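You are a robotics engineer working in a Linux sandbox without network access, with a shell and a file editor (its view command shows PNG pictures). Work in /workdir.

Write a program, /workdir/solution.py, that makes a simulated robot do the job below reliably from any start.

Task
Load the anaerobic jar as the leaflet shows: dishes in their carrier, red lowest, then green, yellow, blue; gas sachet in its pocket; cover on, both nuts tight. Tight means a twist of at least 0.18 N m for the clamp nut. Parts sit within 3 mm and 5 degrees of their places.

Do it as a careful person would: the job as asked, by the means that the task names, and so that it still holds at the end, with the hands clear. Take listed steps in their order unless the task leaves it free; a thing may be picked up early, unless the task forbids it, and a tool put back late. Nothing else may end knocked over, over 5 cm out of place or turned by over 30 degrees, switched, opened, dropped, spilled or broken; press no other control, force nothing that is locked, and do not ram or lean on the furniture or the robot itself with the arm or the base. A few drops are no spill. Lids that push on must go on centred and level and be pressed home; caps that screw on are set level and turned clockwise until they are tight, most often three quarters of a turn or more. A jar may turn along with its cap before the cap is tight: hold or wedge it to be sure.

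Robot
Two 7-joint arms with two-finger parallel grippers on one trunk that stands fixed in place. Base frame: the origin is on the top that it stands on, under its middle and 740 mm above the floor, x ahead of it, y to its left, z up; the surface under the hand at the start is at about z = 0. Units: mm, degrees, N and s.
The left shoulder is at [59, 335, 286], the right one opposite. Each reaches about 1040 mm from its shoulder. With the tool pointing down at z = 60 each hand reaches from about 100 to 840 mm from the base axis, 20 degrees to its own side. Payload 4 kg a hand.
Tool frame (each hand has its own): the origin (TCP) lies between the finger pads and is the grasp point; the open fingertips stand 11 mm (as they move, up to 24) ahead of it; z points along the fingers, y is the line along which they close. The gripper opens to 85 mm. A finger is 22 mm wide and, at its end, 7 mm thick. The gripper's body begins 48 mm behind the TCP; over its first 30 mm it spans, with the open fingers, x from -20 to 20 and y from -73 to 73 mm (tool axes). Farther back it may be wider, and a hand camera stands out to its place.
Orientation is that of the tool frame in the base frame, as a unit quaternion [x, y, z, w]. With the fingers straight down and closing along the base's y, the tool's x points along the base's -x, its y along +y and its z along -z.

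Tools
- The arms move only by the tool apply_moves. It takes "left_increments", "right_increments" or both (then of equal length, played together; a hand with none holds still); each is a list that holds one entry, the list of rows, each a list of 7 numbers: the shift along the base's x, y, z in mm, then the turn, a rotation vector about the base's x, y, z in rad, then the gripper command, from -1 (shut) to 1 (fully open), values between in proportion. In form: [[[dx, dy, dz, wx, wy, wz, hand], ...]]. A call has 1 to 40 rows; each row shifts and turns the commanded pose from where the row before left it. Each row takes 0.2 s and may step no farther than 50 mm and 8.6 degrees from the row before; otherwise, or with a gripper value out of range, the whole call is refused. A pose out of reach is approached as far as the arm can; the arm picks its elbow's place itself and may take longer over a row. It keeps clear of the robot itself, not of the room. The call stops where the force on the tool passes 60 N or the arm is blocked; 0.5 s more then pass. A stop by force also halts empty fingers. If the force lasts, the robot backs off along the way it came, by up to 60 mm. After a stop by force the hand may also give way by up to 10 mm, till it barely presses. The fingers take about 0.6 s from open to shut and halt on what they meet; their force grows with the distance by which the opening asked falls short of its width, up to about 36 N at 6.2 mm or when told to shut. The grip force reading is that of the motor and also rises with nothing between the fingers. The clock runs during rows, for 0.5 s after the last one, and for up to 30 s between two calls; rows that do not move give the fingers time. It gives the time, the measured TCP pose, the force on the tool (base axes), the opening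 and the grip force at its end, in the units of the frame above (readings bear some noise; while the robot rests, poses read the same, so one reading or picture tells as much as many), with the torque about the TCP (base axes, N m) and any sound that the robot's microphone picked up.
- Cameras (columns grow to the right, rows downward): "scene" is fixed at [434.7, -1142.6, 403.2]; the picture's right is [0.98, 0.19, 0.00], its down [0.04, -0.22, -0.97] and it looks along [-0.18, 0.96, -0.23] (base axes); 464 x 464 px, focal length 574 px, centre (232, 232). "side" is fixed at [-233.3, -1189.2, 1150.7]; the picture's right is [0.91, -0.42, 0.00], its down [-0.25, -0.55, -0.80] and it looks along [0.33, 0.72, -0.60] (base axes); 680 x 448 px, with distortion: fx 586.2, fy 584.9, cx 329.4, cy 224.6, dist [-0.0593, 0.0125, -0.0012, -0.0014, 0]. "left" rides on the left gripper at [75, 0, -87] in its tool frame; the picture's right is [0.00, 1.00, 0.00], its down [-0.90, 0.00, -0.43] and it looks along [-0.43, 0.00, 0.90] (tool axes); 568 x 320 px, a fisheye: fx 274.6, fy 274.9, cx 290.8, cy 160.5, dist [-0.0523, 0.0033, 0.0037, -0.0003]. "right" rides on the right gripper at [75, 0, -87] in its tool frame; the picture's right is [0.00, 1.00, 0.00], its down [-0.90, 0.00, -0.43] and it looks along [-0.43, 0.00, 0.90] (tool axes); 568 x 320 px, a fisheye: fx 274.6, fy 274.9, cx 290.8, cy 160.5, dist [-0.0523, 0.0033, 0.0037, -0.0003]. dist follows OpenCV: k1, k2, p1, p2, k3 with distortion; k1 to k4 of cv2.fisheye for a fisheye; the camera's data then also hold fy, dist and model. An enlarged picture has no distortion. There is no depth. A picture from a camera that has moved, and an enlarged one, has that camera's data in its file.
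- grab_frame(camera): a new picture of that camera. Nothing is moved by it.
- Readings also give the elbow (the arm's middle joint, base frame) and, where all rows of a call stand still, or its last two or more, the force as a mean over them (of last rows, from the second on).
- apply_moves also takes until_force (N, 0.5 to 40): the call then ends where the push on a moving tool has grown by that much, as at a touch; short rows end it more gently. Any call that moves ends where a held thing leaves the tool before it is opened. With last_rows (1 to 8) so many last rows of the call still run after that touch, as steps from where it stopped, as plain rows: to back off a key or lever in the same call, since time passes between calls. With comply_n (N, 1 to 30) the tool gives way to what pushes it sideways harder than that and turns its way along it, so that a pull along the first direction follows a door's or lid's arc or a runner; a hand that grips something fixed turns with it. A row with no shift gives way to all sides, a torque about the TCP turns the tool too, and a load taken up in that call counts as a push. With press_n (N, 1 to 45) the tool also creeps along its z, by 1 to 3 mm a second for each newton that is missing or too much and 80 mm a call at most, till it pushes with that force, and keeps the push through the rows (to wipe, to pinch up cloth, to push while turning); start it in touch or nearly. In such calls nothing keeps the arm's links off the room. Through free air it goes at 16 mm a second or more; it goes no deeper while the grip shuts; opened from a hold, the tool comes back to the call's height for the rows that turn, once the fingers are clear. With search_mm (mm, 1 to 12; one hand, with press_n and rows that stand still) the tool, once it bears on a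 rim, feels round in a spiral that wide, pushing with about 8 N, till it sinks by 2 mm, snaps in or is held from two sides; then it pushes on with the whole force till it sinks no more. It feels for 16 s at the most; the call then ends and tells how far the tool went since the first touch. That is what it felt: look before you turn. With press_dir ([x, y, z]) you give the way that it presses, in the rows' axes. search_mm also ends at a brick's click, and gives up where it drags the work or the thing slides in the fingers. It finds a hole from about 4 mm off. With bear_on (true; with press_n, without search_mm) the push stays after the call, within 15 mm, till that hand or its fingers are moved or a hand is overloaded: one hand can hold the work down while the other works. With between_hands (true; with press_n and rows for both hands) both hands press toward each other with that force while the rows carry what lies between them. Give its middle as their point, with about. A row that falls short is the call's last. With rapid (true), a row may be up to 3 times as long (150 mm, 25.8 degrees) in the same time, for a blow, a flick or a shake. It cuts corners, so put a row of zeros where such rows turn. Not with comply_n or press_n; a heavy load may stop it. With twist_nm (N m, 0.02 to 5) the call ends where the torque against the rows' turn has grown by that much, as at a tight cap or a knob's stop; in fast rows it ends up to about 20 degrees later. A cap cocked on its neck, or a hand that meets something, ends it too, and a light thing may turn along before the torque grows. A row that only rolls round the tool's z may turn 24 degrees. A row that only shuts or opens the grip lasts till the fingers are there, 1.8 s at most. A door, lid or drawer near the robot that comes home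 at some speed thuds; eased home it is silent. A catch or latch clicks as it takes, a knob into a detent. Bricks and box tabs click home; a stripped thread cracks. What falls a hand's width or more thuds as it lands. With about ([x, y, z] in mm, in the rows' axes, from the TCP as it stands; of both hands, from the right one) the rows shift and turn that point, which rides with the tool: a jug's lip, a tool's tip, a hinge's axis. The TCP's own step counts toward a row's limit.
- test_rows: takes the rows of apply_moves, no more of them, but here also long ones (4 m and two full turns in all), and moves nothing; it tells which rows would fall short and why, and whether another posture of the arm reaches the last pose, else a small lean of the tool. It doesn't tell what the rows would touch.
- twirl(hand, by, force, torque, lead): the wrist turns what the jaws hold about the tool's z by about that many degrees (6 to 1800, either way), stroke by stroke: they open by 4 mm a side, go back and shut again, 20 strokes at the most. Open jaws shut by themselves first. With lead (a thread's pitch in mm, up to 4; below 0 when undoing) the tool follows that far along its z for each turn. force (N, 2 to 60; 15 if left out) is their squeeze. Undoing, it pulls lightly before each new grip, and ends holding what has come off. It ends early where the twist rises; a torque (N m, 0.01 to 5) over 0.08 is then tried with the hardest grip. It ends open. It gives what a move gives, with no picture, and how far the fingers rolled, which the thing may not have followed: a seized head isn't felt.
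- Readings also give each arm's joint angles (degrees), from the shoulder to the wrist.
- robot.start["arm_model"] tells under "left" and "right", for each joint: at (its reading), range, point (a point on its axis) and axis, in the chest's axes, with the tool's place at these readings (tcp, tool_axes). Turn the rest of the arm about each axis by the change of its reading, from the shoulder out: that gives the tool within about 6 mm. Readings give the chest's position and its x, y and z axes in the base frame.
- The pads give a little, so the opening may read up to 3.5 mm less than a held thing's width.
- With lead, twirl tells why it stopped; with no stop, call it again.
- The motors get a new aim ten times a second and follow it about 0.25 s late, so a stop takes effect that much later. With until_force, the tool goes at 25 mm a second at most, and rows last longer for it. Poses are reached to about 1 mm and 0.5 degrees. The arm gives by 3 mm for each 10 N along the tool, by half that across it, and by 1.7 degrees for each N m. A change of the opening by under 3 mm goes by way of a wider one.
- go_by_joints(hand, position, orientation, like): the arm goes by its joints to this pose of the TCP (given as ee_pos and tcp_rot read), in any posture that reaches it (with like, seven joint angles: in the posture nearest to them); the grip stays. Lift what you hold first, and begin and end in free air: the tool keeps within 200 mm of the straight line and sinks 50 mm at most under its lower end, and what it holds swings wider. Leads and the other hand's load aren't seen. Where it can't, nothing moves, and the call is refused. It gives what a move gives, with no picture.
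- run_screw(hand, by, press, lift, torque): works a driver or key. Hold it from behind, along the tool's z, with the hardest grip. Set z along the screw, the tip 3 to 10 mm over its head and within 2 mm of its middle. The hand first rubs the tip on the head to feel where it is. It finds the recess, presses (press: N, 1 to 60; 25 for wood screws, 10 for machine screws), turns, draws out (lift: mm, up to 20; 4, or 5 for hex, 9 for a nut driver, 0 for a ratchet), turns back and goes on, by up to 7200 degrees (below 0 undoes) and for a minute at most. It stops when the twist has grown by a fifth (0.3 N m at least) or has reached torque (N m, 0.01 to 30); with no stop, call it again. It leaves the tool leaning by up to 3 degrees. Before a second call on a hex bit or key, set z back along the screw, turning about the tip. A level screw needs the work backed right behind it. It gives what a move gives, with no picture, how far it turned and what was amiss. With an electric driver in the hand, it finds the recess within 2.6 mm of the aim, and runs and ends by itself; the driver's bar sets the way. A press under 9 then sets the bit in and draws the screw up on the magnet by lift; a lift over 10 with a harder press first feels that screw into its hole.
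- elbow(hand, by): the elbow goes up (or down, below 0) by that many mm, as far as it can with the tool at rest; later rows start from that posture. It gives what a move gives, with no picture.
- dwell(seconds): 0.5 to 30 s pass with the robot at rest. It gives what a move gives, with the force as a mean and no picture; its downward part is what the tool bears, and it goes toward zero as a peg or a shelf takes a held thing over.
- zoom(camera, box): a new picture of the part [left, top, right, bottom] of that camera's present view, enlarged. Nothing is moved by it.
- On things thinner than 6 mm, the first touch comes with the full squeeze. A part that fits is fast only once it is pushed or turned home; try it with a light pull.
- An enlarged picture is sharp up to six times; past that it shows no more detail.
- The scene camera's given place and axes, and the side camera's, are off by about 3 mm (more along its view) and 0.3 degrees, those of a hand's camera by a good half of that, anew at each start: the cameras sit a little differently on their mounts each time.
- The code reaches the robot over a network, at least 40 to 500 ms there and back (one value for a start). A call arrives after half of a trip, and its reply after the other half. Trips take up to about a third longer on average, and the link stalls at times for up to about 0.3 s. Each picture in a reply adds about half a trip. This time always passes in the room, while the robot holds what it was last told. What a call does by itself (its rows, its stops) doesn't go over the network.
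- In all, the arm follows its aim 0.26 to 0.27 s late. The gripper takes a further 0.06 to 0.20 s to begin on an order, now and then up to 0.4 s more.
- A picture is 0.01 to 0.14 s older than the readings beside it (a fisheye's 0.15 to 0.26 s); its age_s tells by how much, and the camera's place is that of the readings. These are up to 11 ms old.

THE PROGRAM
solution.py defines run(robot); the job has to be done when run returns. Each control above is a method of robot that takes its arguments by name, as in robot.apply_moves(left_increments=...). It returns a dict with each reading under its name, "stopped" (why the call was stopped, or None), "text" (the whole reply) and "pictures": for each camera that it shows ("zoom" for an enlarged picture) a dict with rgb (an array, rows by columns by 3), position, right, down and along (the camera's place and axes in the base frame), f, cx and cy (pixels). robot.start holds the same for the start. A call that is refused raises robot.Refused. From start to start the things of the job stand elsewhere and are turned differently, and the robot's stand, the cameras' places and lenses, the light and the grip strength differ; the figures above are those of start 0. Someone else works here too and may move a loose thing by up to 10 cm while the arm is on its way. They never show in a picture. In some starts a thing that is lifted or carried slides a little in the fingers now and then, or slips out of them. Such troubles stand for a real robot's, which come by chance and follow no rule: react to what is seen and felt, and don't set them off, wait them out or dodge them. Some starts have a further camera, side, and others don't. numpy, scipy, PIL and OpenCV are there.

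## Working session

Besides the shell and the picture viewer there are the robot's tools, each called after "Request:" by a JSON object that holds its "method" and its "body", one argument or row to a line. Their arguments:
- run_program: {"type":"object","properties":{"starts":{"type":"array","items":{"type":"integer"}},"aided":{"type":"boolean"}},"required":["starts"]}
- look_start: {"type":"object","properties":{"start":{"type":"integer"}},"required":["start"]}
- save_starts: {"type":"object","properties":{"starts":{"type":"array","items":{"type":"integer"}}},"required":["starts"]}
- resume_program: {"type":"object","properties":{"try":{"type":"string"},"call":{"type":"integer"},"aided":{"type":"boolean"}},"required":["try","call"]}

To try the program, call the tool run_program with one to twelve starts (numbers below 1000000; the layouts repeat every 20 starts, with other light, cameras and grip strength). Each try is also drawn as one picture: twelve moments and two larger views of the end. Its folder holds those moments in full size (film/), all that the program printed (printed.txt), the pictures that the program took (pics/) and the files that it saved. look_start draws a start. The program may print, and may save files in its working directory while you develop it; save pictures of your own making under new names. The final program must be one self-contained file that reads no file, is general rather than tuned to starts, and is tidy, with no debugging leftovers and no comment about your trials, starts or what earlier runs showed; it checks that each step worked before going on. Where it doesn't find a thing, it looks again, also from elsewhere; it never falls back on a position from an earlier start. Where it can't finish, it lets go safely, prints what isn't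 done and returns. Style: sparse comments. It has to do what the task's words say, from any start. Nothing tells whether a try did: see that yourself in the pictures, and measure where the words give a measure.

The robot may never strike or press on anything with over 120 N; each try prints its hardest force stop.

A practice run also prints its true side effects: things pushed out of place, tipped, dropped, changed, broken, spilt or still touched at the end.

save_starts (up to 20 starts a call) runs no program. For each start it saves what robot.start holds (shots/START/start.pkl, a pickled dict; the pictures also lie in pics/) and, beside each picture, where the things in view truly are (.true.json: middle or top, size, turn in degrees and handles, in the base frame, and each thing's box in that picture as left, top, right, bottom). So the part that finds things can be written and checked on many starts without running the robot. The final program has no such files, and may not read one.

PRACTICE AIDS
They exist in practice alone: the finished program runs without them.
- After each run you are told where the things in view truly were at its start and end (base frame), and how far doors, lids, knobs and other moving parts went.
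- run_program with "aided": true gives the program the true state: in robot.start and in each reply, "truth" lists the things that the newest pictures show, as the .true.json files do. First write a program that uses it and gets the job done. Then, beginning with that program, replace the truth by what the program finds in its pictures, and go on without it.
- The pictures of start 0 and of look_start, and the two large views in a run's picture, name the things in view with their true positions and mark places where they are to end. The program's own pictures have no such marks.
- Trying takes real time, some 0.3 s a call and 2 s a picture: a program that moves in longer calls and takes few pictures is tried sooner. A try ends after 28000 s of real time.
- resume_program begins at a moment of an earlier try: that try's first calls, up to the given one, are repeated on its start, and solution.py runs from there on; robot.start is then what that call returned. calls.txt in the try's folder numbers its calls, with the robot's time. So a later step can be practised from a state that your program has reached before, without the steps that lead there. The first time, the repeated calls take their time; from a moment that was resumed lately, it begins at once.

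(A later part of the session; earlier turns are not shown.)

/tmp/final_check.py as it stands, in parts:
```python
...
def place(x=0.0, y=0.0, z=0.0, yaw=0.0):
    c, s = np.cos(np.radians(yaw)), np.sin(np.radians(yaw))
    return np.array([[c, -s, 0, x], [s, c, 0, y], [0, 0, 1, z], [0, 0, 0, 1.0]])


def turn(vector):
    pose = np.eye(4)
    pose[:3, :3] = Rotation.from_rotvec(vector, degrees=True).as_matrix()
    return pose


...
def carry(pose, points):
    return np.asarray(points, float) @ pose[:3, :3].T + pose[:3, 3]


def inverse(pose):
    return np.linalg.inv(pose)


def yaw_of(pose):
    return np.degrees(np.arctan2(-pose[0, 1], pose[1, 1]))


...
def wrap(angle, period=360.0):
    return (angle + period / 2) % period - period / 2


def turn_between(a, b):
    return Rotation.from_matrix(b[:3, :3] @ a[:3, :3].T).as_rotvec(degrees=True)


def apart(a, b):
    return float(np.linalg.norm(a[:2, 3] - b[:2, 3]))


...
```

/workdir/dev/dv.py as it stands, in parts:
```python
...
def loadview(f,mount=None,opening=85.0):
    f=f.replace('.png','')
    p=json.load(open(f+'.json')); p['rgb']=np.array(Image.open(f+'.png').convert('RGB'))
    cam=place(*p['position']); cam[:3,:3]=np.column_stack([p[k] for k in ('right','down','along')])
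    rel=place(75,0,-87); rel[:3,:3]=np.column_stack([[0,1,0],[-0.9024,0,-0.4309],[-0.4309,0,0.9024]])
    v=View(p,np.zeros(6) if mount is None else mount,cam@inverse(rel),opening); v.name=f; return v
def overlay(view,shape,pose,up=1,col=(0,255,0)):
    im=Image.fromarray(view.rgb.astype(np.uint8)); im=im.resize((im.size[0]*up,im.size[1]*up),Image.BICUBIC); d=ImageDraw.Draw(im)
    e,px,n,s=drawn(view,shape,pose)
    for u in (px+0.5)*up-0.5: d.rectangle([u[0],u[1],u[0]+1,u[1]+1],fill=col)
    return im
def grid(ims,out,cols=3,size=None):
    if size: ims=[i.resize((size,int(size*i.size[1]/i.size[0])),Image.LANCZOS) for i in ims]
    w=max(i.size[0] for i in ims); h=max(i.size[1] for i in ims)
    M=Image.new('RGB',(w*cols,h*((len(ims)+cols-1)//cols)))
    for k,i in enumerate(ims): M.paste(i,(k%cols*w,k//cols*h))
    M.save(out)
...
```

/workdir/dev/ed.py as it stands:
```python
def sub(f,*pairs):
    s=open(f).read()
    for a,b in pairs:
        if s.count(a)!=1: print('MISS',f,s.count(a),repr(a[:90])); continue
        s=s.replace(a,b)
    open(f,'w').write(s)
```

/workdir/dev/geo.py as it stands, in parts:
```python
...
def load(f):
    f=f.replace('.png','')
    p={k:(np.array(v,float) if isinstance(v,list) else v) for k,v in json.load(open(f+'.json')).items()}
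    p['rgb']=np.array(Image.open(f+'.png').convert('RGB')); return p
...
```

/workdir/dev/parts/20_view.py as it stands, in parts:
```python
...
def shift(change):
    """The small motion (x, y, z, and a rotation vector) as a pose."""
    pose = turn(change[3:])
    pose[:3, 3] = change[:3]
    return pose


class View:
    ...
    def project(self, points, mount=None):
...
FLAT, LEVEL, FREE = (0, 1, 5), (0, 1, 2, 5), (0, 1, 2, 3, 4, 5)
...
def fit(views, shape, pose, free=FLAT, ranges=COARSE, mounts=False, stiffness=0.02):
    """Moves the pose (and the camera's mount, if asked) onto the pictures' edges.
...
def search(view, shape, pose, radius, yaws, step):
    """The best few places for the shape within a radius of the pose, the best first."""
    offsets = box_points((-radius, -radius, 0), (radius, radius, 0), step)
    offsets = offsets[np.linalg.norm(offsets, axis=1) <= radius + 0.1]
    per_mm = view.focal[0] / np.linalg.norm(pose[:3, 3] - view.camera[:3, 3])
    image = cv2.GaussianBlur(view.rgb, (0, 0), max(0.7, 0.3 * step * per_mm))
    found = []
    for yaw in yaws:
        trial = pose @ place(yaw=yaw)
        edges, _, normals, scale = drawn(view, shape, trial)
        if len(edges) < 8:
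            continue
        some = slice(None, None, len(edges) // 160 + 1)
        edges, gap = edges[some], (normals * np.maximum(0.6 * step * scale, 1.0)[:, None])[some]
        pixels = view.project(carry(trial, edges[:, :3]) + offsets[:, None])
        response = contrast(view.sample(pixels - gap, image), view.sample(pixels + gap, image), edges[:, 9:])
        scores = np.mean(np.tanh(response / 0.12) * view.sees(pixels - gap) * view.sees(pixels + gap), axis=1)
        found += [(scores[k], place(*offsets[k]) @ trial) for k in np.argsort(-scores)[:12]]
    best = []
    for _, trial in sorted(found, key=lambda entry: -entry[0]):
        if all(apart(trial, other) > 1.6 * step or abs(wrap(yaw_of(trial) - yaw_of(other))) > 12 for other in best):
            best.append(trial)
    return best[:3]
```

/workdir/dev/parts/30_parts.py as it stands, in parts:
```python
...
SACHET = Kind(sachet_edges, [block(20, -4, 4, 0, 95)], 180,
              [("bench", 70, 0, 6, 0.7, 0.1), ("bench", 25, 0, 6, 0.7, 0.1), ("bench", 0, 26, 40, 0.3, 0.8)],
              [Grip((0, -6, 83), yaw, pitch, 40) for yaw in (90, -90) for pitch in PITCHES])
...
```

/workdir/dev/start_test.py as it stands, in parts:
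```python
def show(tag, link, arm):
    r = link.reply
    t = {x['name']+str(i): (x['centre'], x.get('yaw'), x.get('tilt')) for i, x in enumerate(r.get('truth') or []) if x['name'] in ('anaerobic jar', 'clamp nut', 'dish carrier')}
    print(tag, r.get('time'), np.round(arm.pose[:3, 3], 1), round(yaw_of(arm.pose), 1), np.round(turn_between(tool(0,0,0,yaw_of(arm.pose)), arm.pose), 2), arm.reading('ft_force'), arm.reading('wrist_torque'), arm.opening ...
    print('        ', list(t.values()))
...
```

```bash
cd /workdir/dev; sed -n 1,54p parts/70_job.py; sed -n 116,223p parts/70_job.py
```

```text
# ---------------------------------------------------------------- the job

PITCH, THREAD_TOP, TIGHT, HOLD_DOWN = 1.0, 7.7, 0.3, 15.0
MOST_TROUBLES, MOST_REPEATS = 20, 5


class Job(Hands):
    def __init__(self, robot):
        super().__init__(robot)
        self.loose_nuts = list(self.scene.nuts)
        self.current = None

    # Taking up and setting down

    def close_on(self, move, part):
        """Brings the open fingers round the part, checking its place on the way, and shuts them."""
        arm, grip, kind, self.current = move.arm, move.grip, part.kind, part
        self.scene.note_place(part, move.source)
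        arm.ask_opening(grip.width + (18 if part.holder is None else 12))
        self.travel(arm, raised(move.source @ grip.pose, 45))
        free = FLAT if part.holder in (None, self.scene.stand) else LEVEL
        if not self.match(self.close_up(arm, part, 12), part, 13, 5, free):
            self.find(part, [arm], spread=25, turned=30, sides=2)
            self.travel(arm, raised(part.pose @ grip.pose, 45))
            self.match(self.close_up(arm, part, 6), part, 6, 5)
        if apart(part.pose, move.source) > 8:
            raise Trouble(f"the {part.name} has been moved")
        if part.kind is not kind:
            raise Trouble(f"the {part.name} lies otherwise than it seemed")
        pose = part.pose @ grip.pose
        self.go(arm, [raised(pose, 25)], step=12)
        try:
            self.go(arm, [raised(pose, 5)], step=5, until_force=4)
            self.go(arm, [pose], step=2, until_force=4)
            note("grip at", arm.pose, "err", arm.pose[:3, 3] - pose[:3, 3], turn_between(arm.pose, pose))  #dev
            arm.set_opening(0)
            note("closed", arm.opening, arm.reading("ft_force"), arm.reading("grasp_force"), arm.pose)  #dev
            if not grip.width - 5 < arm.opening < grip.width + 3:
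                arm.set_opening(grip.width + 12)
                raise Trouble(f"the fingers did not close on the {part.name}")
        except Trouble:
            part.root().lost = True
            if part.failures:
                self.barred.append((arm, pose))
            raise
        part.grip = grip

    def pick(self, move, part):
        self.close_on(move, part)
        part.pass_to(move.arm)
        part.offset[1, 3] = inverse(move.grip.pose)[1, 3]
        part.seated, part.handled = False, True
        self.go(move.arm, [raised(move.arm.pose, 12)], step=6)

    def shift_part(self, move, part):
        self.pick(move, part)
        self.set_down(move.arm, part, move.goal)

    # Placing

    def clear_carrier(self, berth):
        """Moves the carrier to where the hands can load it and lift it, if they cannot where it stands."""
        carrier = self.scene.carrier
        planner = Planner(self.scene, carrier, self.scene.jar, self.barred)

        def loadable(spot):
            return max(planner.rated(arm, spot @ berth.seats[0] @ grip.pose, grip.width + 6, planner.loose)
                       for arm in self.arms for grip in berth.grips)

        if loadable(carrier.pose) < 0.45:
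            ends = planner.ends(self.scene.goals(carrier), self.scene.berths[carrier].grips)
            move = planner.by_way_of(lambda spot: min(loadable(spot), max(0.3, planner.direct(spot, ends).score)))
            note("carrier first", loadable(carrier.pose), move.score, move.goal)  #dev
            if move.arm and loadable(move.goal) > loadable(carrier.pose) + 0.1:
                self.shift_part(move, carrier)

    def bring(self, part, receiver, goals, grips):
        """Picks the part up in one of the grips that suits a goal, after moving it on the bench if none does."""
        for least in (0.0 if part.kind is SACHET else 0.4, 0.2, -2.0):
            planner = Planner(self.scene, part, receiver, self.barred)
            ends = planner.ends(goals, grips)
            move = planner.direct(part.pose, ends)
            note("plan", part.name, move.score, move.arm and (move.arm.side, move.grip.pitch))  #dev
            if move.score < least:
                detour = planner.by_way_of(lambda spot: planner.direct(spot, ends).score)
                note("detour", detour.score, detour.arm and (detour.arm.side, detour.grip.pitch), detour.goal)  #dev
                if detour.arm and detour.score > move.score:
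                    self.shift_part(detour, part)
                    continue
            if move.arm:
                self.pick(move, part)
                return move
        raise Cramped(f"no grip takes the {part.name} to its place")

    def tip_up(self, part):
        """Turns a fallen part one step towards upright, and sets it down again."""
        fallen = part.kind
        spots = Planner(self.scene, part).free_spots()[:240]
        move = self.bring(part, None, [spot @ inverse(fallen.tilt) for spot in spots], fallen.tipping)
        part.kind, part.offset = fallen.righted, part.offset @ fallen.tilt
        part.grip = move.grip.moved(inverse(fallen.tilt))
        self.set_down(move.arm, part, move.goal @ fallen.tilt)
        self.find(part, turned=30 if isinstance(part.kind, Fallen) else 180)

    def unload(self, dish):
        """Lifts the top dish out of the carrier, past its handle, and sets it on the bench."""
        carrier, berth = self.scene.carrier, self.scene.berths[dish]
        if not self.match(self.find(carrier, spread=8, turned=15), dish, 5, 180):
            self.find(dish, spread=6)
        planner = Planner(self.scene, dish, carrier, self.barred)
        takes = list(planner.takes(dish.pose, [grip.moved(place(yaw=-yaw_of(dish.offset))) for grip in berth.grips]))
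        ends = planner.ends(self.scene.goals(dish), berth.grips)
        move = planner.by_way_of(lambda spot: max(0.3, planner.direct(spot, ends).score), takes)
        if not move.arm:
            raise Cramped(f"no grip takes the {dish.name} out of the carrier")
        self.pick(move, dish)
        out = at_height(dish.pose, 76) @ inverse(dish.offset)
        self.go(move.arm, [out, place(*carrier.pose[:3, 1] * -7) @ out], step=5)
        self.set_down(move.arm, dish, move.goal)

    def aim(self, arm, berth):
        """Measures the receiver; returns the seat, turned the way that suits the hand, and its pose."""
        part, receiver = berth.part, berth.receiver
        obstacles = self.scene.obstacles(arm, part, receiver)

        def ease(seat):
            pose = receiver.pose @ seat @ inverse(part.offset)
            return sum(max(0, rate(arm, pose, arm.opening + 6, obstacles - [0, 0, 0, slack])) for slack in (0, 1.5, 3))

        seat = max((twin for seat in self.scene.free_seats(part) for twin in part.twins(seat)), key=ease)
        note("aim", part.name, seat, np.array([ease(twin) for twin in part.twins(seat)][:2]))  #dev
        self.find(receiver, [arm], receiver.pose @ seat @ inverse(part.offset), 12, 10, LEVEL if part.kind is COVER else FLAT)
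        self.scene.jar.offset[2, 3] = 0.0
        if ease(seat) <= 0:
            part.failures += 2
            raise Trouble(f"this grip does not take the {part.name} to its place")
        return seat, receiver.pose @ seat

    def hover(self, arm, part, pose):
        """Brings the held part to the pose and makes up for how it lies in the fingers."""
        self.travel(arm, pose @ inverse(part.offset))
        if not self.measure_hold(arm, part) and not part.failures:
            raise Trouble(f"the {part.name} has shifted in the fingers")
        self.go(arm, [pose @ inverse(part.offset)], step=5)

    def insert(self, arm, berth):
        part, receiver = berth.part, berth.receiver
        seat, goal = self.aim(arm, berth)
        if receiver is self.scene.carrier:
            aside = goal @ place(0, -7)
            self.hover(arm, part, at_height(aside, 114))
            self.go(arm, [at_height(aside, 76) @ inverse(part.offset)], step=5, until_force=3)
        else:
            self.hover(arm, part, at_height(goal, CRUISE))
        left = self.lower(arm, part, goal, berth.mouth, berth.push)
        note("left", part.name, left)  #dev
        if left is None or left > 3.5:
            raise Trouble(f"the {part.name} did not come to its seat")
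        self.let_go(arm, part, receiver)
        part.offset = seat
        self.go(arm, [self.above(arm, arm.pose)], pause=2)
```

```bash
cd /workdir/dev; grep -n "def moved_edges" -A8 parts/*.py; grep -n "^def place" -A8 parts/10_base.py; grep -n "^def turn(" -A5 parts/10_base.py; sed -n 150,176p parts/30_parts.py; grep -n "def match" -A42 parts/60_hands.py; grep -n "search(" parts/*.py; grep -n "match\|fit" mock.py
```

```text
parts/30_parts.py:80:def moved_edges(shape, offset, eye):
parts/30_parts.py-81-    edges = shape(carry(inverse(offset), eye))
parts/30_parts.py-82-    edges[:, :9] = (edges[:, :9].reshape(-1, 3, 3) @ offset[:3, :3].T).reshape(-1, 9)
parts/30_parts.py-83-    edges[:, :3] += offset[:3, 3]
parts/30_parts.py-84-    return edges
parts/30_parts.py-85-
parts/30_parts.py-86-
parts/30_parts.py-87-def past_stack(edges, top, eye):
parts/30_parts.py-88-    """The edges that a stack of dishes of this height does not hide."""
25:def place(x=0.0, y=0.0, z=0.0, yaw=0.0):
26-    c, s = np.cos(np.radians(yaw)), np.sin(np.radians(yaw))
27-    return np.array([[c, -s, 0, x], [s, c, 0, y], [0, 0, 1, z], [0, 0, 0, 1.0]])
28-
29-
30-def turn(vector):
31-    pose = np.eye(4)
32-    pose[:3, :3] = Rotation.from_rotvec(vector, degrees=True).as_matrix()
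33-    return pose
30:def turn(vector):
31-    pose = np.eye(4)
32-    pose[:3, :3] = Rotation.from_rotvec(vector, degrees=True).as_matrix()
33-    return pose
34-
35-
    """Grips on a round part; the more the fingers lean, the farther they reach past its middle."""
    return [Grip(carry(place(yaw=yaw), (-pitch / 6, 0, z)), yaw, pitch, width, cost)
            for yaw in yaws for pitch in (*PITCHES, 42, -42)]


PITCHES = (0, 14, -14, 28, -28)
STUDS = [(STUD_X, 0), (-STUD_X, 0)]
JAR = Kind(jar_edges, [drum(72, RIM, inner=58), *[drum(13, 116, at) for at in STUDS],
                       *[drum(3, STUD_TOP, at) for at in STUDS]], 360,
           [("red", RIM, 64, 69, 0.05, 0.5), ("red", RIM, 50, 58, 0.25, 0), ("plain", JAR_FLOOR, 0, 55, 0, 0.5)])
CARRIER = Kind(carrier_edges, [drum(34, TRAY), drum(1.8, 65, (26, -17.8)), drum(1.8, 65, (-26, -17.8)),
                               block(6, 29.5, 32.5, 0, 80), block(10.5, 29.7, 40.4, 80, 100)], 360,
               [("plain", TRAY, 0, 32, 0.3, 1), ("dark", TRAY, 0, 30, 0.9, 0.2), ("bench", 0, 39, 47, 0.2, 0.9),
                ("dark", 92, 29, 41, -0.02, 0.06)],
               [Grip((0, 35, 82), yaw, pitch, 11) for yaw in (0, 180) for pitch in PITCHES]
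               + [Grip((0, 35, 82), yaw, pitch, 21, 0.45) for yaw in (90, -90) for pitch in PITCHES])
DISH_GRIPS = [Grip((0, 6, 4), yaw, 0, 57) for yaw in (90, -90)] + round_grips(range(0, 360, 30), 4, 57, 0.05)
SACHET = Kind(sachet_edges, [block(20, -4, 4, 0, 95)], 180,
              [("bench", 70, 0, 6, 0.7, 0.1), ("bench", 25, 0, 6, 0.7, 0.1), ("bench", 0, 26, 40, 0.3, 0.8)],
              [Grip((0, -6, 83), yaw, pitch, 40) for yaw in (90, -90) for pitch in PITCHES])
FLAT_SACHET = Fallen(SACHET, place(-47.5, 0, 3.8) @ turn([0, 90, 0]) @ place(yaw=90), SACHET, 360,
                     [("bench", 8, 0, 18, 0.5, 0.05), ("bench", 8, 28, 44, 0.95, 0.65), ("bench", 8, 53, 62, 0.6, 0.95)],
                     width=40, tips_x=12)
SACHET_TITLE = box_points((19, -12, 8), (27, 12, 8), 1)
STAND = Kind(None, [block(35, -25, 25, 0, 4), block(26, -10, 10, 4, 30)], 180,
             [("dark", 4, 0, 28, 0.1, 0.7), ("bench", 0, 48, 58, 0.2, 0.9)])
COVER = Kind(cover_edges, [drum(72, COVER_PLATE), drum(14, 36), drum(7, 21, (0, 52)), drum(7, 21, (0, -52)),
151:    def match(self, view, part, spread, turned, free=FLAT):
152-        """Looks for the part in the view near where it should be, and notes its place and how it lies."""
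153-        fits = [(part.pose, 0.0, part.kind)]
154-        for kind in part.guises:
155-            edges, most = self.scene.shape(part) if kind is part.kind else kind.edges, min(turned, kind.period / 2)
156-            yaws = np.arange(-most, most + 0.1, 5 if kind.radius < 60 else 3)
157-            for start in (part.pose, *search(view, edges, part.pose, spread, yaws, min(2.0, kind.radius / 6))):
158-                with contextlib.suppress(Trouble):
159-                    fits.append((*fit([view], edges, start, free, FINE if kind is STUD else COARSE), kind))
160-        fits = [entry for entry in fits if abs(entry[0][2, 3] - part.pose[2, 3]) < 9]
161-        pose, share, kind = max(fits, key=lambda entry: entry[1] + 0.15 * (entry[2] is part.kind and not part.lost))
162-        note("match", part.name, "pic", view.index, pose, "share", share, [round(f[1], 2) for f in fits[1:]], part.kinds.index(kind), "was", part.pose)  #dev
163-        keep(view, part, pose, share)  #dev
164-        if share < (0.7 if part in self.scene.dishes else 0.55):
165-            return False
166-        if kind in (CARRIER, COVER) and part.holder is None and view.is_speckled(carry(pose, drum(kind.radius, 1))):
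167-            return False
168-        if kind is FLAT_SACHET and part.lost:
169-            pose = min(pose, pose @ place(yaw=180),
170-                       key=lambda way: view.sample(view.project(carry(way, SACHET_TITLE))).mean())
171-        part.kind = kind
172-        self.scene.note_place(part, pose)
173-        x, y, _ = np.abs(carry(inverse(pose), view.camera[:3, 3]))
174-        edge_on = kind is SACHET and y < 0.6 * (x - 15)
175-        return not edge_on
176-
177-    def look_for(self, part, arms=None, liked=None, spread=14, turned=180, free=FLAT, sides=3):
178-        """Goes to look at the part, from other sides too if need be; returns the view that showed it, if any."""
179-        tried = []
180-        for arm, pose in self.viewpoints(part, arms or self.arms, liked):
181-            if len(tried) < sides and all(abs(wrap(yaw_of(pose) - yaw)) > 50 for yaw in tried):
182-                tried.append(yaw_of(pose))
183-                self.travel(arm, pose)
184-                view = self.close_up(arm, part, spread)
185-                if self.match(view, part, spread, turned, free):
186-                    return view
187-        return None
188-
189-    def find(self, part, *args, **options):
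190-        view, root = self.look_for(part, *args, **options), part.root()
191-        if view:
192-            return view
193-        if part in self.scene.berths and root not in (part, self.scene.stand) and self.look_for(root, spread=8, turned=6):
parts/20_view.py:233:def search(view, shape, pose, radius, yaws, step):
parts/60_hands.py:157:            for start in (part.pose, *search(view, edges, part.pose, spread, yaws, min(2.0, kind.radius / 6))):
93:def match(self,view,part,spread,turned,free=None):
112:G['Hands'].match=match; G['Chart']=Chart; G['fit']=lambda v,e,p,*a,**k:(p,0.9); G['keep']=lambda *a:0
```

```bash
cd /workdir/dev; PYTHONPATH=. python3 - <<'E'
from ed import sub
sub('parts/20_view.py',
('''    """The best few places for the shape within a radius of the pose, the best first."""''','''    """The best few places for the shape within a radius of the pose, in the plane of its x and y, the best first."""'''),
('''        pixels = view.project(carry(trial, edges[:, :3]) + offsets[:, None])''','''        pixels = view.project(carry(trial, edges[:, :3]) + offsets[:, None] @ pose[:3, :3].T)'''),
('''        found += [(scores[k], place(*offsets[k]) @ trial) for k in np.argsort(-scores)[:12]]''','''        found += [(scores[k], place(*offsets[k], yaw)) for k in np.argsort(-scores)[:12]]'''),
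('''    for _, trial in sorted(found, key=lambda entry: -entry[0]):
        if all(apart(trial, other) > 1.6 * step or abs(wrap(yaw_of(trial) - yaw_of(other))) > 12 for other in best):
            best.append(trial)
    return best[:3]''','''    for _, change in sorted(found, key=lambda entry: -entry[0]):
        if all(apart(change, other) > 1.6 * step or abs(wrap(yaw_of(change) - yaw_of(other))) > 12 for other in best):
            best.append(change)
    return [pose @ change for change in best[:3]]'''))
E
cat > t22.py <<'E'
from t17 import *
M=pickle.load(open('/tmp/M.pkl','rb'))
ST=np.array([0.2, 0.2, 0.2, 3.0, 0.3, 0.3])
def old(view,shape,offset,T):
    edges=functools.partial(moved_edges,shape,offset)
    starts=[shift([x,0,z,0,lean,0]) for x,z,lean in ((0,0,0),(0,5,0),(4,2,0),(-4,2,0),(0,2,7),(0,2,-7),(0,10,0),(0,2,15),(0,2,-15))]
    best,share=T,0
    for s in starts:
        pose,found=fit([view],edges,T@s,FREE,(4.0,3.0,1.5,0.8,0.6),stiffness=ST)
        if found>share+0.03: best,share=pose,found
        if share>0.85: break
    return best,share
def new(view,shape,offset,T):
    edges=functools.partial(moved_edges,shape,offset)
    plane=turn([90,0,0])
    t=time.time()
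    ss=search(view,functools.partial(moved_edges,shape,inverse(plane)@offset),T@place(0,0,3)@plane,10,np.arange(-18,18.1,1.5),1.0)
    print('   search time',round(time.time()-t,1))
    out=[]
    for s in ss:
        pose,found=fit([view],edges,s@inverse(plane),FREE,(1.5,0.8,0.6),stiffness=ST)
        out.append((pose,found)); print('   ',desc(T,s@inverse(plane)),'->',desc(T,pose),round(found,2))
    return max(out,key=lambda e:e[1])
def desc(T,P):
    c=inverse(T)@P; return np.r_[c[:3,3],turn_between(np.eye(4),c)].round(1)
if __name__=='__main__':
  ims=[]
  for d,ps,k in (('046_start111',(452,466,478),0),('046_start107',(379,),0),('046_start107',(379,),1),('046_start109',(439,),0),('046_start109',(439,),1)):
    for p in ps:
        v=loadview(f'../runs/{d}/pics/{p:03d}_zoom',mount=M[d][k].copy(),opening=8); T=v.tool
        g=max(SACHET.grips,key=lambda g:(T@inverse(g.pose))[2,2]); off=inverse(g.pose)
        print(d,p,k,'pitch',g.pitch,T[:3,3].round(1))
        P,s=old(v,SACHET.edges,off,T); print('  old',desc(T,P),round(s,2),show(P@off))
        ims.append(overlay(v,SACHET.edges,P@off))
        P,s=new(v,SACHET.edges,off,T); print('  new',desc(T,P),round(s,2),show(P@off))
        ims.append(overlay(v,SACHET.edges,P@off))
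  grid(ims,'/tmp/m.png',4,440)
E
python3 t22.py
```

```text
046_start111 452 0 pitch -14 [358.5 -27.5 254.7]
  old [ 0.8 -0.4  7.8 -0.  -2.4 -0.1] 0.85 [374.89 -27.55 142.4  -87.81   1.98]
   search time 0.3
    [-4.   0.   4.   0.   1.5 -0. ] -> [-3.  -0.5  4.1 -0.   0.5 -0.1] 0.71
    [-1.  0.  2.  0. -0. -0.] -> [-3.  -0.5  4.1 -0.1  0.5 -0.1] 0.71
    [ 3.   0.  -2.  -0.  -1.5 -0. ] -> [ 0.8  0.2 -0.2 -0.  -0.9 -0.1] 0.85
  new [ 0.8  0.2 -0.2 -0.  -0.9 -0.1] 0.85 [370.31 -27.03 149.84 -87.83   0.  ]
046_start111 466 0 pitch -14 [359.5 -28.4 257.1]
  old [ 0.1 -0.5  6.8  0.1 -0.1 -0.3] 0.83 [368.99 -29.27 145.04 -88.22   1.77]
   search time 0.2
    [-0.   0.   0.   0.   1.5 -0. ] -> [-0.   0.1 -0.8  0.   1.3 -0.4] 0.72
    [ 3.  0. -3.  0.  0. -0.] -> [ 0.   0.1 -0.8  0.   1.3 -0.4] 0.73
    [ 1.  0.  4.  0.  0. -0.] -> [ 0.1 -0.5  6.8  0.  -0.1 -0.3] 0.82
  new [ 0.1 -0.5  6.8  0.  -0.1 -0.3] 0.82 [368.97 -29.23 145.06 -88.19   1.76]
046_start111 478 0 pitch -14 [357.7 -28.7 256.7]
  old [-1.3 -0.5  3.9  0.1  1.7 -0. ] 0.72 [367.74 -28.47 147.84 -88.48   1.85]
   search time 0.2
    [ 0.  0.  2.  0.  3. -0.] -> [ 0.2  0.1  1.5  0.   2.8 -0.3] 0.73
    [ 3.   0.  -1.   0.   1.5 -0. ] -> [ 0.2  0.1  1.5  0.   2.7 -0.2] 0.73
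    [-3.   0.   5.   0.   4.5 -0. ] -> [-3.7 -0.5  5.8  0.   4.4 -0.2] 0.71
  new [ 0.2  0.1  1.5  0.   2.8 -0.3] 0.73 [363.79 -27.98 149.65 -88.25   2.95]
046_start107 379 0 pitch 14 [387.8  51.1 256.1]
  old [ 5.6 -1.7 -5.6 -0.1  6.  -0.3] 0.68 [403.07  51.53 158.57  90.49   6.45]
   search time 0.1
    [ 7.   0.  -3.  -0.   4.5 -0. ] -> [ 6.6 -0.9 -7.  -0.   5.8 -0.2] 0.67
    [ 2.   0.   8.  -0.   4.5 -0. ] -> [2.  0.2 7.8 0.  4.9 0. ] 0.51
    [ 9.  0. -1. -0.  3. -0.] -> [ 9.8 -0.9 -2.  -0.1  3.1 -0. ] 0.58
  new [ 6.6 -0.9 -7.  -0.   5.8 -0.2] 0.67 [403.29  51.03 160.09  90.41   6.21]
046_start107 379 1 pitch 14 [387.8  51.1 256.1]
  old [ 7.5  0.7  3.4 -0.1 -3.  -0.7] 0.54 [390.57  48.9  149.79  90.8    2.77]
   search time 0.2
    [-1.  0. 12. -0.  6. -0.] -> [-2.6  0.2 13.2 -0.   7.   0.2] 0.56
    [-6.  0. 11. -0.  9. -0.] -> [-6.1 -0.  11.3 -0.   9.3  0.2] 0.57
    [ 0.  0. 10. -0.  6. -0.] -> [-1.3 -0.  11.2  0.   6.7  0.2] 0.54
  new [-6.1 -0.  11.3 -0.   9.3  0.2] 0.57 [401.79  50.05 140.06  90.14   9.66]
046_start109 439 0 pitch 0 [492.7  81.6 257.5]
  old [ 6.2 -0.4 -1.1 -0.2  3.9 -0.1] 0.69 [500.02  81.31 152.76  85.37   3.84]
   search time 0.2
    [ 8.   0.   9.   0.   1.5 -0. ] -> [ 9.5 -0.3  8.3  0.   0.4 -0. ] 0.73
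    [ 9.   0.   6.   0.   1.5 -0. ] -> [10.5 -0.1  6.5  0.   0.2 -0. ] 0.72
    [10.  -0.   3.   0.   1.5 -0. ] -> [10.3  0.1  2.3  0.   1.1 -0.1] 0.7
  new [ 9.5 -0.3  8.3  0.   0.4 -0. ] 0.73 [496.8   81.97 143.46  85.29   0.11]
046_start109 439 1 pitch 0 [492.7  81.6 257.5]
  old [ 13.8   0.2 -13.4   0.2  -2.5   0.1] 0.59 [495.77  81.68 165.59  85.2    2.57]
   search time 0.2
    [ 8.   0.   9.   0.   1.5 -0. ] -> [10.6  0.   6.2  0.1  0.3 -0. ] 0.73
    [ 9.   0.   7.   0.   1.5 -0. ] -> [10.6  0.   6.2  0.1  0.3 -0.1] 0.73
    [10.  -0.   4.   0.   1.5 -0. ] -> [10.6 -0.   6.2  0.1  0.3 -0.1] 0.73
  new [10.6 -0.   6.2  0.1  0.3 -0.1] 0.73 [497.6   81.63 145.59  85.35   0.  ]
```

View /tmp/m.png

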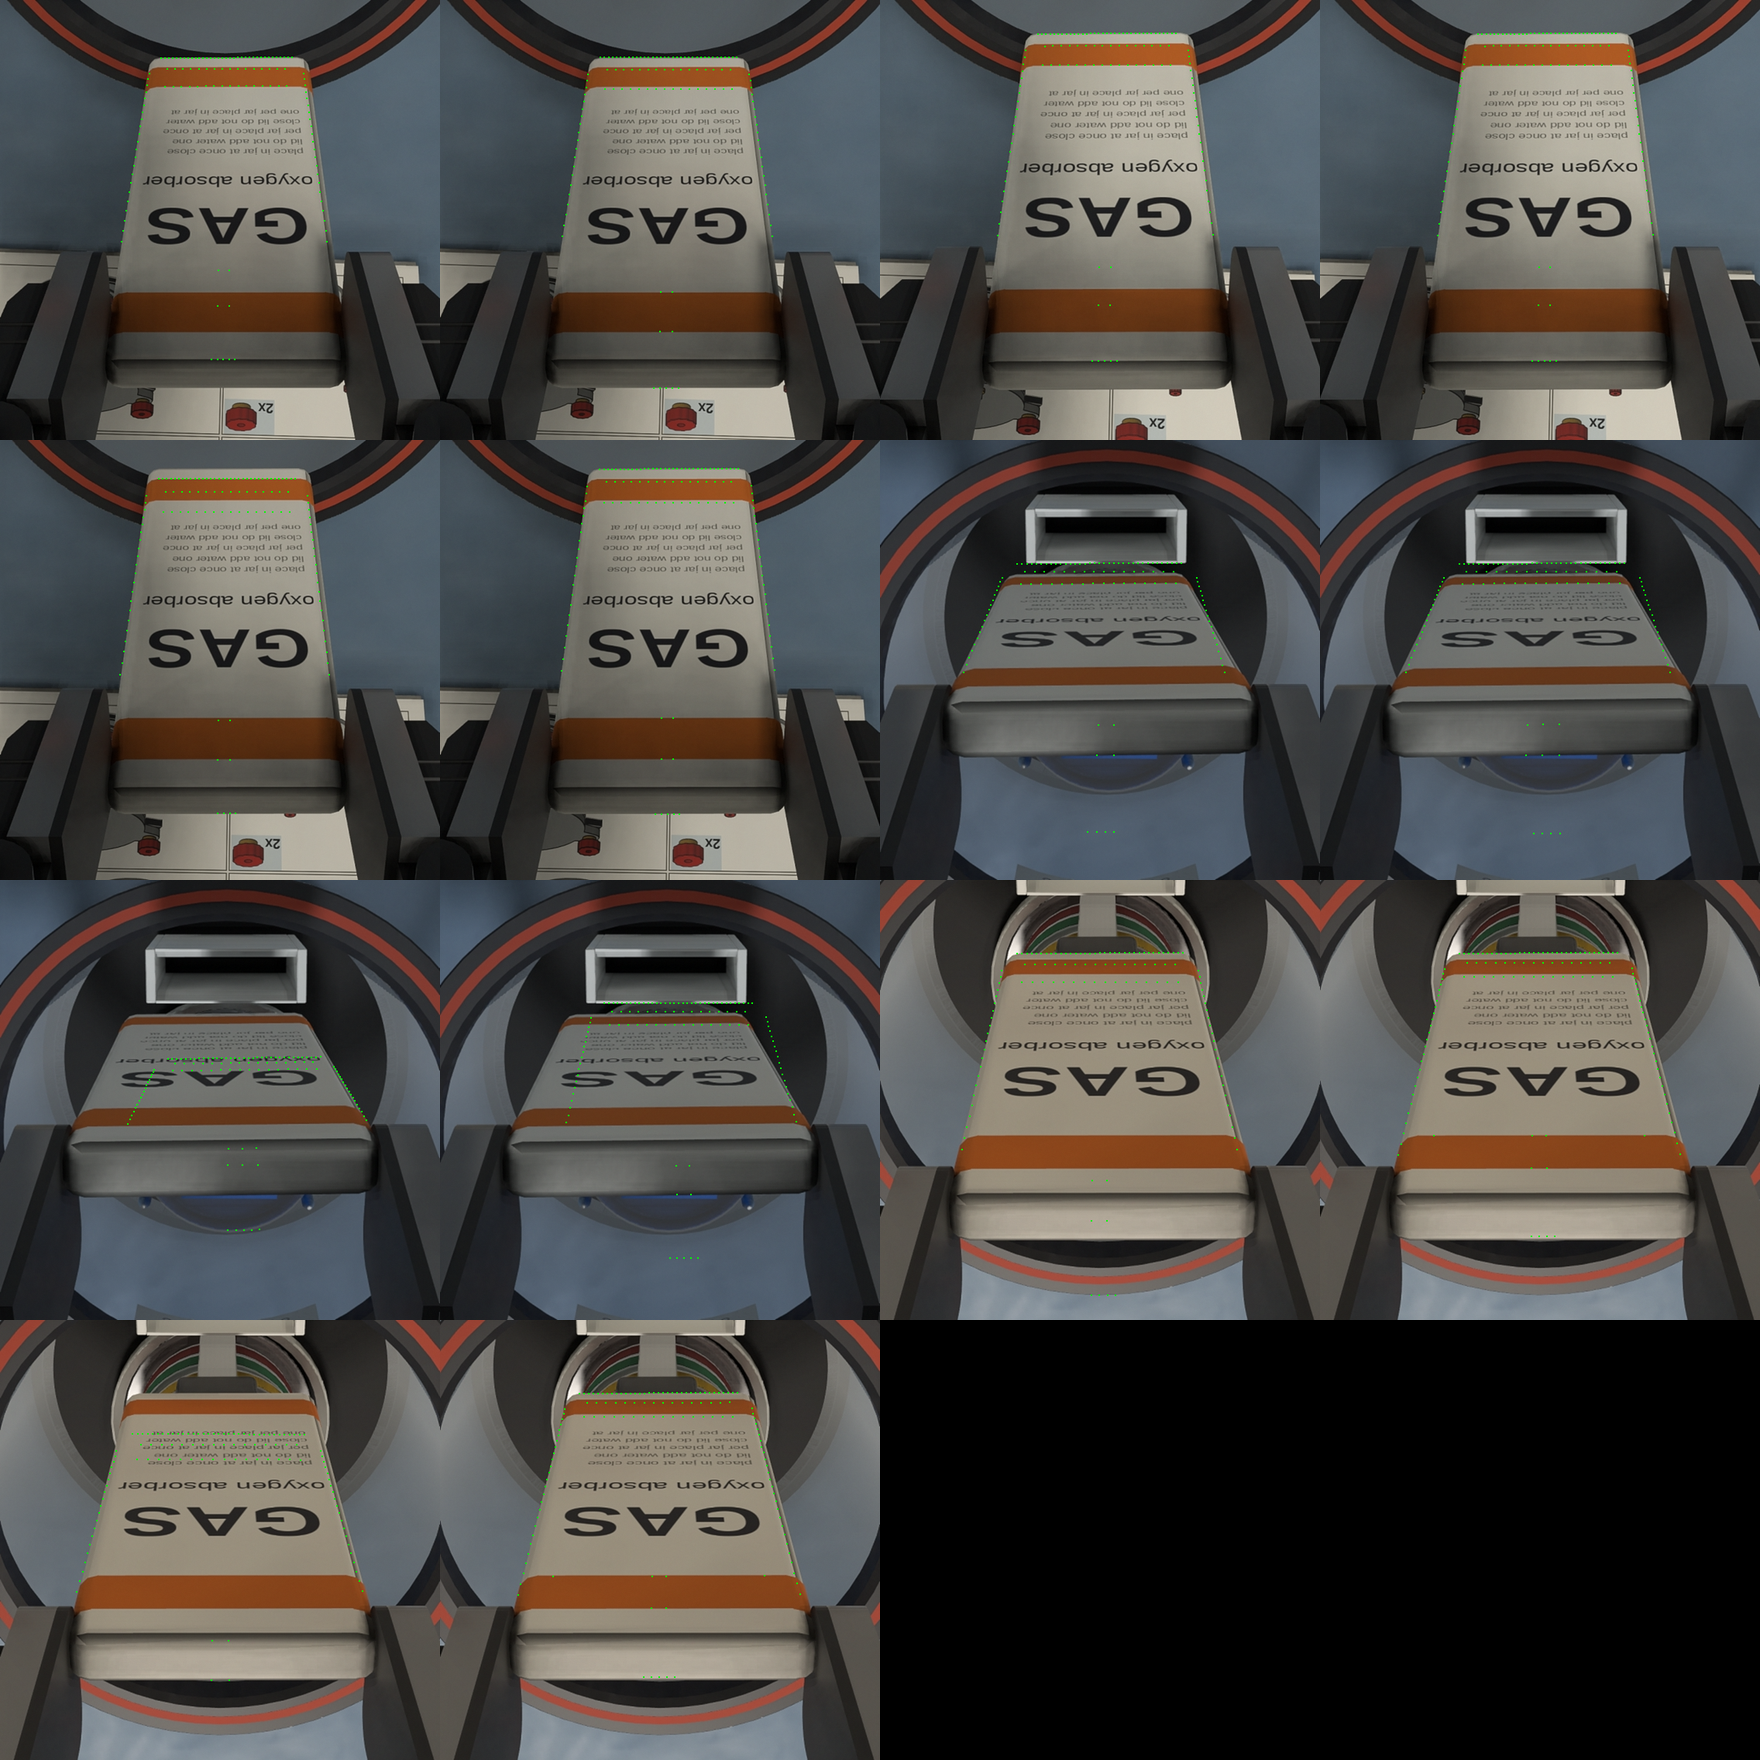

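```bash
cd /workdir/dev; grep -n "def sachet_edges" -A22 parts/30_parts.py; grep -n "class View" -A60 parts/20_view.py; cat ../runs/046_start111/printed.txt
```

```text
48:def sachet_edges(eye, lowest=0.0):
49-    face = 3.3 * np.sign(eye[1])
50-    bands = [line((-16, face, z), (16, face, z), (0, 0, way)) for z, way in ((88.7, 1), (80, -1), (15.2, 1), (6.55, -1))
51-             if z > lowest and abs(eye[1]) > 15]
52-    sides = [flanks(np.array(corner), 2.0, max(lowest, 4), 90, eye)
53-             for corner in itertools.product((17.9, -17.9), (1.05, -1.05))]
54-    sides = [side[(side[:, 3:5] * corner >= 0).all(1)] for side, corner in zip(sides, itertools.product((1, -1), (1, -1)))]
55-    ends = outline(rectangle(-19.5, 19.5, -3.55, 3.55, 94.7, 2, 1), 1.2, eye)
56-    return marked((ends[ends[:, 2] > lowest], ANY), (np.vstack(sides), ANY), *[(band, -YELLOWER) for band in bands])
57-
58-
59-def nut_edges(eye):
60-    angles = np.radians(np.arange(25) * 15)
61-    corners = np.column_stack([np.cos(angles), np.sin(angles)]) * np.where(np.arange(25) % 2, 12.55, 13.65)[:, None]
62-    star = np.vstack([line((*a, 16.3), (*b, 16.3), (b[1] - a[1], a[0] - b[0], 0), 1.2)
63-                      for a, b in zip(corners, corners[1:])])
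64-    groups, rise = [(outline(star, 6.1, eye), -REDDER)], unit(eye - [0, 0, 8])[2]
65-    if rise > 0.45:
66-        groups.append((arc(3.37, 16.8, spacing=0.7), LIGHTER))
67-    if abs(rise) < 0.7:
68-        groups.append((flanks(np.zeros(2), 13.4, 7, 15.5, eye, 0.8), -REDDER))
69-    if rise < 0.3:
70-        boss = arc(7.7, 0.1, spacing=1.2)
38:class View:
39-    """A picture from a hand's camera; mount is that camera's offset from its given place."""
40-
41-    def __init__(self, picture, mount, tool_pose, opening):
42-        self.rgb = np.asarray(picture["rgb"], np.float32)
43-        self.mount, self.tool = mount, tool_pose
44-        self.given = place(*picture["position"])
45-        self.given[:3, :3] = np.column_stack([picture[k] for k in ("right", "down", "along")])
46-        self.focal = np.array([picture["f"], picture.get("fy", picture["f"])])
47-        self.centre = np.array([picture["cx"], picture["cy"]])
48-        self.fisheye = np.array(picture["dist"]) if picture.get("model") == "fisheye" else None
49-        self.clear = np.ones(self.rgb.shape[:2], np.uint8)
50-        if self.fisheye is not None:
51-            self.clear[:] = 0
52-            cv2.circle(self.clear, (self.rgb.shape[1] // 2, self.rgb.shape[0] // 2), self.rgb.shape[1] // 2 - 8, 1, -1)
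53-        for low, high in hand_boxes(opening)[:6]:
54-            self.hide(carry(tool_pose, box_points(np.subtract(low, 1.5), np.add(high, 1.5), 12)))
55-
56-    @property
57-    def camera(self):
58-        return self.given @ shift(self.mount)
59-
60-    def hide(self, points):
61-        pixels = np.clip(self.project(points), -5000, 5000).astype(np.int32)
62-        cv2.fillConvexPoly(self.clear, cv2.convexHull(pixels), 0)
63-
64-    def project(self, points, mount=None):
65-        camera = self.camera if mount is None else self.given @ shift(mount)
66-        local = (points - camera[:3, 3]) @ camera[:3, :3]
67-        if self.fisheye is None:
68-            scale = 1 / np.maximum(local[..., 2], 1.0)
69-        else:
70-            off = np.hypot(local[..., 0], local[..., 1]) + 1e-9
71-            angle = np.arctan2(off, local[..., 2])
72-            scale = angle * np.polyval([*self.fisheye[::-1], 1], np.minimum(angle, 1.5) ** 2) / off
73-        return self.centre + self.focal * local[..., :2] * scale[..., None]
74-
75-    def sample(self, pixels, image=None):
76-        image = self.rgb if image is None else image
77-        flat = pixels.reshape(-1, 2).astype(np.float32)
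78-        padded = np.zeros((-(-len(flat) // 1024) * 1024, 2), np.float32)
79-        padded[:len(flat)] = flat
80-        values = cv2.remap(image, padded.reshape(-1, 1024, 2), None, cv2.INTER_LINEAR)
81-        return values.reshape(len(padded), -1)[:len(flat)].reshape(pixels.shape[:-1] + image.shape[2:])
82-
83-    def sees(self, pixels):
84-        return self.sample(pixels, self.clear) > 0
85-
86-    def is_speckled(self, points):
87-        """Whether the picture is grainy there, like a floor, so that any edge would seem to be found."""
88-        grey = np.log(self.rgb.mean(-1) + 8)
89-        grain = np.abs(cv2.GaussianBlur(grey, (0, 0), 1) - cv2.GaussianBlur(grey, (0, 0), 4))
90-        return np.median(self.sample(self.project(points), grain)) > 0.035
91-
92-
93-def arc(radius, z, centre=(0, 0), start=0.0, end=360.0, spacing=3.0):
94-    """Edge points as rows of position, outward normal and tangent."""
95-    count = max(4, int(radius * np.radians(end - start) / spacing))
96-    angle = np.radians(start + (np.arange(count) + 0.5) * (end - start) / count)
97-    c, s, zero = np.cos(angle), np.sin(angle), np.zeros(count)
98-    return np.column_stack([centre[0] + radius * c, centre[1] + radius * s, zero + z, c, s, zero, -s, c, zero])
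Trying again: the red dish is not where it was expected.
Trying again: the sachet did not come to its seat.
Trying again: the sachet did not come to its seat.
Trying again: the sachet did not come to its seat.
Trying again: the sachet slipped out of the fingers.
Trying again: not found: sachet.
Trying again: not found: sachet.
Trying again: the sachet is not where it was expected.
Trying again: not found: sachet.
Trying again: not found: sachet.
Trying again: not found: sachet.
Trying again: not found: sachet.
Trying again: not found: sachet.
Not done: the sachet is not in its place; the cover is not in its place; the first nut is not in its place; the second nut is not in its place; the first nut is not tight; the second nut is not tight.
```

```bash
cd /workdir/dev; python3 - <<'E'
s=open('t22.py').read()
i=s.index("if __name__")
s=s[:i]+'''if __name__=='__main__':
  ims=[]
  for d,ps,k,yi in (('046_start111',(452,466,478),0,0),('046_start107',(379,),0,1),('046_start107',(379,),1,1),('046_start109',(439,),0,1),('046_start109',(439,),1,1)):
    for p in ps:
        v=loadview(f'../runs/{d}/pics/{p:03d}_zoom',mount=M[d][k].copy(),opening=38); T=v.tool
        g=[g for g in SACHET.grips if (T@inverse(g.pose))[2,2]>0.99][yi]; off=inverse(g.pose)
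        print(d,p,k,'pitch',g.pitch,T[:3,3].round(1),show(T@off))
        P,s=old(v,SACHET.edges,off,T); print('  old',desc(T,P),round(s,2),show(P@off))
        ims.append(overlay(v,SACHET.edges,P@off))
        P,s=new(v,SACHET.edges,off,T); print('  new',desc(T,P),round(s,2),show(P@off))
        ims.append(overlay(v,SACHET.edges,P@off))
  grid(ims,'/tmp/m.png',4,440)
'''
open('t22.py','w').write(s)
E
python3 t22.py; grep -n "^def outline" -A14 parts/20_view.py; grep -n "^def line" -A8 parts/20_view.py;  grep -n "^def rectangle" -A10 parts/20_view.py; grep -n "Berth(" parts/*.py; grep -n "POCKET" parts/*.py
```

```text
046_start111 452 0 pitch -14 [358.5 -27.5 254.7] [369.41 -27.3  149.62 -87.91   0.  ]
  old [-3.1 -0.5  3.6 -0.1  0.7 -0.2] 0.78 [372.11 -27.54 146.73 -87.69   0.67]
   search time 0.3
    [-5.   0.   6.   0.   1.5 -0. ] -> [-3.2 -0.5  3.7 -0.1  0.7 -0.1] 0.72
    [-4.   0.   4.   0.   1.5 -0. ] -> [-3.2 -0.4  3.7 -0.   0.7 -0.1] 0.72
    [-1.  0.  2.  0. -0. -0.] -> [ 0.5  0.2  0.1 -0.  -0.8 -0.1] 0.83
  new [ 0.5  0.2  0.1 -0.  -0.8 -0.1] 0.83 [370.44 -27.08 149.61 -87.81   0.  ]
046_start111 466 0 pitch -14 [359.5 -28.4 257.1] [367.41 -28.58 151.72 -88.45   1.89]
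  old [-0.9 -0.6  1.   0.   0.  -0.2] 0.81 [368.5  -29.21 150.97 -88.23   1.92]
   search time 0.3
    [-0.   0.  -1.   0.   1.5 -0. ] -> [-0.1  0.1 -0.7  0.   1.3 -0.4] 0.82
    [-4.  0.  4. -0.  3. -0.] -> [-3.6 -0.6  2.7 -0.   2.8 -0.5] 0.75
    [-3.  0.  2. -0.  3. -0.] -> [-0.1  0.1 -0.7  0.   1.3 -0.4] 0.82
  new [-0.1  0.1 -0.7  0.   1.3 -0.4] 0.82 [364.9  -28.7  152.28 -88.1    3.25]
046_start111 478 0 pitch -14 [357.7 -28.7 256.7] [368.71 -27.83 151.58 -88.52   0.  ]
  old [-0.8 -0.6  3.4  0.   1.5 -0.1] 0.81 [367.54 -28.49 148.23 -88.44   1.61]
   search time 0.2
    [-3.   0.   5.   0.   4.5 -0. ] -> [ 0.1  0.   1.6 -0.   2.8 -0.2] 0.81
    [ 0.  0.  2.  0.  3. -0.] -> [ 0.2  0.1  1.6  0.   2.8 -0.2] 0.81
    [-6.  0.  8.  0.  6. -0.] -> [-3.7 -0.6  5.4 -0.   4.4 -0.2] 0.72
  new [ 0.1  0.   1.6 -0.   2.8 -0.2] 0.81 [363.83 -27.96 149.59 -88.27   2.98]
046_start107 379 0 pitch 14 [387.8  51.1 256.1] [399.96  50.11 151.19 -89.79   0.72]
  old [-0.  -0.3  0.9  0.7 -0.3  0.9] 0.91 [399.58  51.89 150.24 -90.55   0.49]
   search time 0.3
    [ -1.   0.   7.  -0. -18.   0.] -> [  0.   -0.    4.9   0.1 -17.8  -0.7] 0.97
    [ -3.   0.  10.  -0. -18.   0.] -> [ -1.   -0.    6.5   0.1 -17.7  -0.5] 0.97
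    [  1.   0.   4.  -0. -18.   0.] -> [  0.4   0.    4.5   0.1 -18.1  -0.7] 0.97
  new [ -1.   -0.    6.5   0.1 -17.7  -0.5] 0.97 [368.13  49.81 145.9  -89.43  17.37]
046_start107 379 1 pitch 14 [387.8  51.1 256.1] [399.96  50.11 151.19 -89.79   0.72]
  old [ 2.5 -3.3 -2.1  0.5 -0.2  1. ] 0.91 [401.48  54.66 153.71 -90.68   0.43]
   search time 0.3
    [  4.    0.   11.   -0.  -16.5   0. ] -> [  6.6  -0.    8.6   0.1 -16.1  -0.5] 0.77
    [ -3.   0.  11.  -0. -18.   0.] -> [ -2.    0.    9.7   0.1 -17.9  -0.4] 0.83
    [ -2.    0.    9.   -0.  -16.5   0. ] -> [ -0.3  -0.7   6.6   0.1 -17.1  -0.7] 0.89
  new [ -0.3  -0.7   6.6   0.1 -17.1  -0.7] 0.89 [369.83  50.51 145.77 -89.27  16.8 ]
046_start109 439 0 pitch 0 [492.7  81.6 257.5] [498.5   81.39 151.8  -94.76   0.  ]
  old [-0.4 -0.   4.8 -0.1 -0.1 -0.1] 0.82 [497.91  81.37 146.98 -94.68   0.  ]
   search time 0.3
    [ 0.  0.  4.  0.  0. -0.] -> [-0.4  0.1  4.9  0.  -0.1 -0. ] 0.81
    [-4.   0.  10.   0.   1.5 -0. ] -> [-2.6 -0.3  7.9  0.1  0.6 -0. ] 0.81
    [-1.  0.  6.  0.  0. -0.] -> [-0.4  0.1  4.9  0.  -0.1 -0. ] 0.81
  new [-0.4  0.1  4.9  0.  -0.1 -0. ] 0.81 [497.9   81.45 146.93 -94.73   0.  ]
046_start109 439 1 pitch 0 [492.7  81.6 257.5] [498.5   81.39 151.8  -94.76   0.  ]
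  old [ 0.8  0.3  2.6 -0.  -0.3 -0.1] 0.81 [498.73  81.03 149.12 -94.67   0.13]
   search time 0.3
    [-4.   0.  10.   0.   1.5 -0. ] -> [-1.5  0.   5.8  0.1  0.4 -0. ] 0.81
    [ 0.  0.  4.  0.  0. -0.] -> [ 0.8  0.4  2.7  0.1 -0.3 -0.1] 0.82
    [ 1.  0.  2.  0.  0. -0.] -> [ 0.8  0.4  2.7  0.1 -0.3 -0.1] 0.81
  new [ 0.8  0.4  2.7  0.1 -0.3 -0.1] 0.82 [498.71  81.09 149.03 -94.7    0.18]
127:def outline(top, foot_z, eye):
128-    """The ends of an upright prism's silhouette, given its top edge."""
129-    near, top, foot = facing(top, eye), top.copy(), top.copy()
130-    top[:, 5], foot[:, 5], foot[:, 2] = 1, -1, foot_z
131-    return np.vstack([top[near != (eye[2] > top[0, 2])], foot[near != (eye[2] < foot_z)]])
132-
133-
134-def flanks(centre, radius, low, high, eye, spacing=3.0):
135-    """The two silhouette lines of an upright cylinder."""
136-    way = eye[:2] - centre
137-    half = np.arccos(min(1.0, radius / (np.linalg.norm(way) + 1e-9)))
138-    lines = []
139-    for angle in np.arctan2(way[1], way[0]) + np.array([half, -half]):
140-        normal = np.array([np.cos(angle), np.sin(angle)])
141-        foot = centre + radius * normal
101:def line(start, end, normal, spacing=2.0):
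102-    start, end = np.array(start, float), np.array(end, float)
103-    count = max(2, int(np.linalg.norm(end - start) / spacing))
104-    points = start + (np.arange(count)[:, None] + 0.5) / count * (end - start)
105-    return np.column_stack([points, np.tile([*unit(np.array(normal, float)), *unit(end - start)], (count, 1))])
106-
107-
108-def rectangle(x0, x1, y0, y1, z, inset=1.0, spacing=2.0):
109-    return np.vstack([line((x0 + inset, y0, z), (x1 - inset, y0, z), (0, -1, 0), spacing),
108:def rectangle(x0, x1, y0, y1, z, inset=1.0, spacing=2.0):
109-    return np.vstack([line((x0 + inset, y0, z), (x1 - inset, y0, z), (0, -1, 0), spacing),
110-                      line((x0 + inset, y1, z), (x1 - inset, y1, z), (0, 1, 0), spacing),
111-                      line((x0, y0 + inset, z), (x0, y1 - inset, z), (-1, 0, 0), spacing),
112-                      line((x1, y0 + inset, z), (x1, y1 - inset, z), (1, 0, 0), spacing)])
113-
114-
115-def facing(edges, eye):
116-    return np.sum((eye - edges[:, :3]) * edges[:, 3:6], axis=1) > 0
117-
118-
parts/50_plan.py:22:            *[Berth(dish, self.carrier, [place(z=z)], DISH_GRIPS[:2], 65 - z, 5) for dish, z in zip(self.dishes, heights)],
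parts/50_plan.py:23:            Berth(self.carrier, self.jar, [place(0, SEAT_Y, JAR_FLOOR)], CARRIER.grips[:10], 7, 6),
parts/50_plan.py:24:            Berth(self.sachet, self.jar, [place(0, POCKET_Y, JAR_FLOOR)], SACHET.grips, 53, 8),
parts/50_plan.py:25:            Berth(self.cover, self.jar, [place(z=RIM)], COVER.grips, STUD_TOP - RIM, 12),
parts/50_plan.py:26:            *[Berth(nut, self.jar, [place(x, 0, NUT_SEAT) for x, _ in STUDS], upright, STUD_TOP - NUT_SEAT, 3)
parts/30_parts.py:3:STUD_X, STUD_TOP, RIM, SEAT_Y, POCKET_Y, JAR_FLOOR = 83.0, 138.0, 118.0, -14.2, 39.0, 8.0
parts/50_plan.py:24:            Berth(self.sachet, self.jar, [place(0, POCKET_Y, JAR_FLOOR)], SACHET.grips, 53, 8),
```

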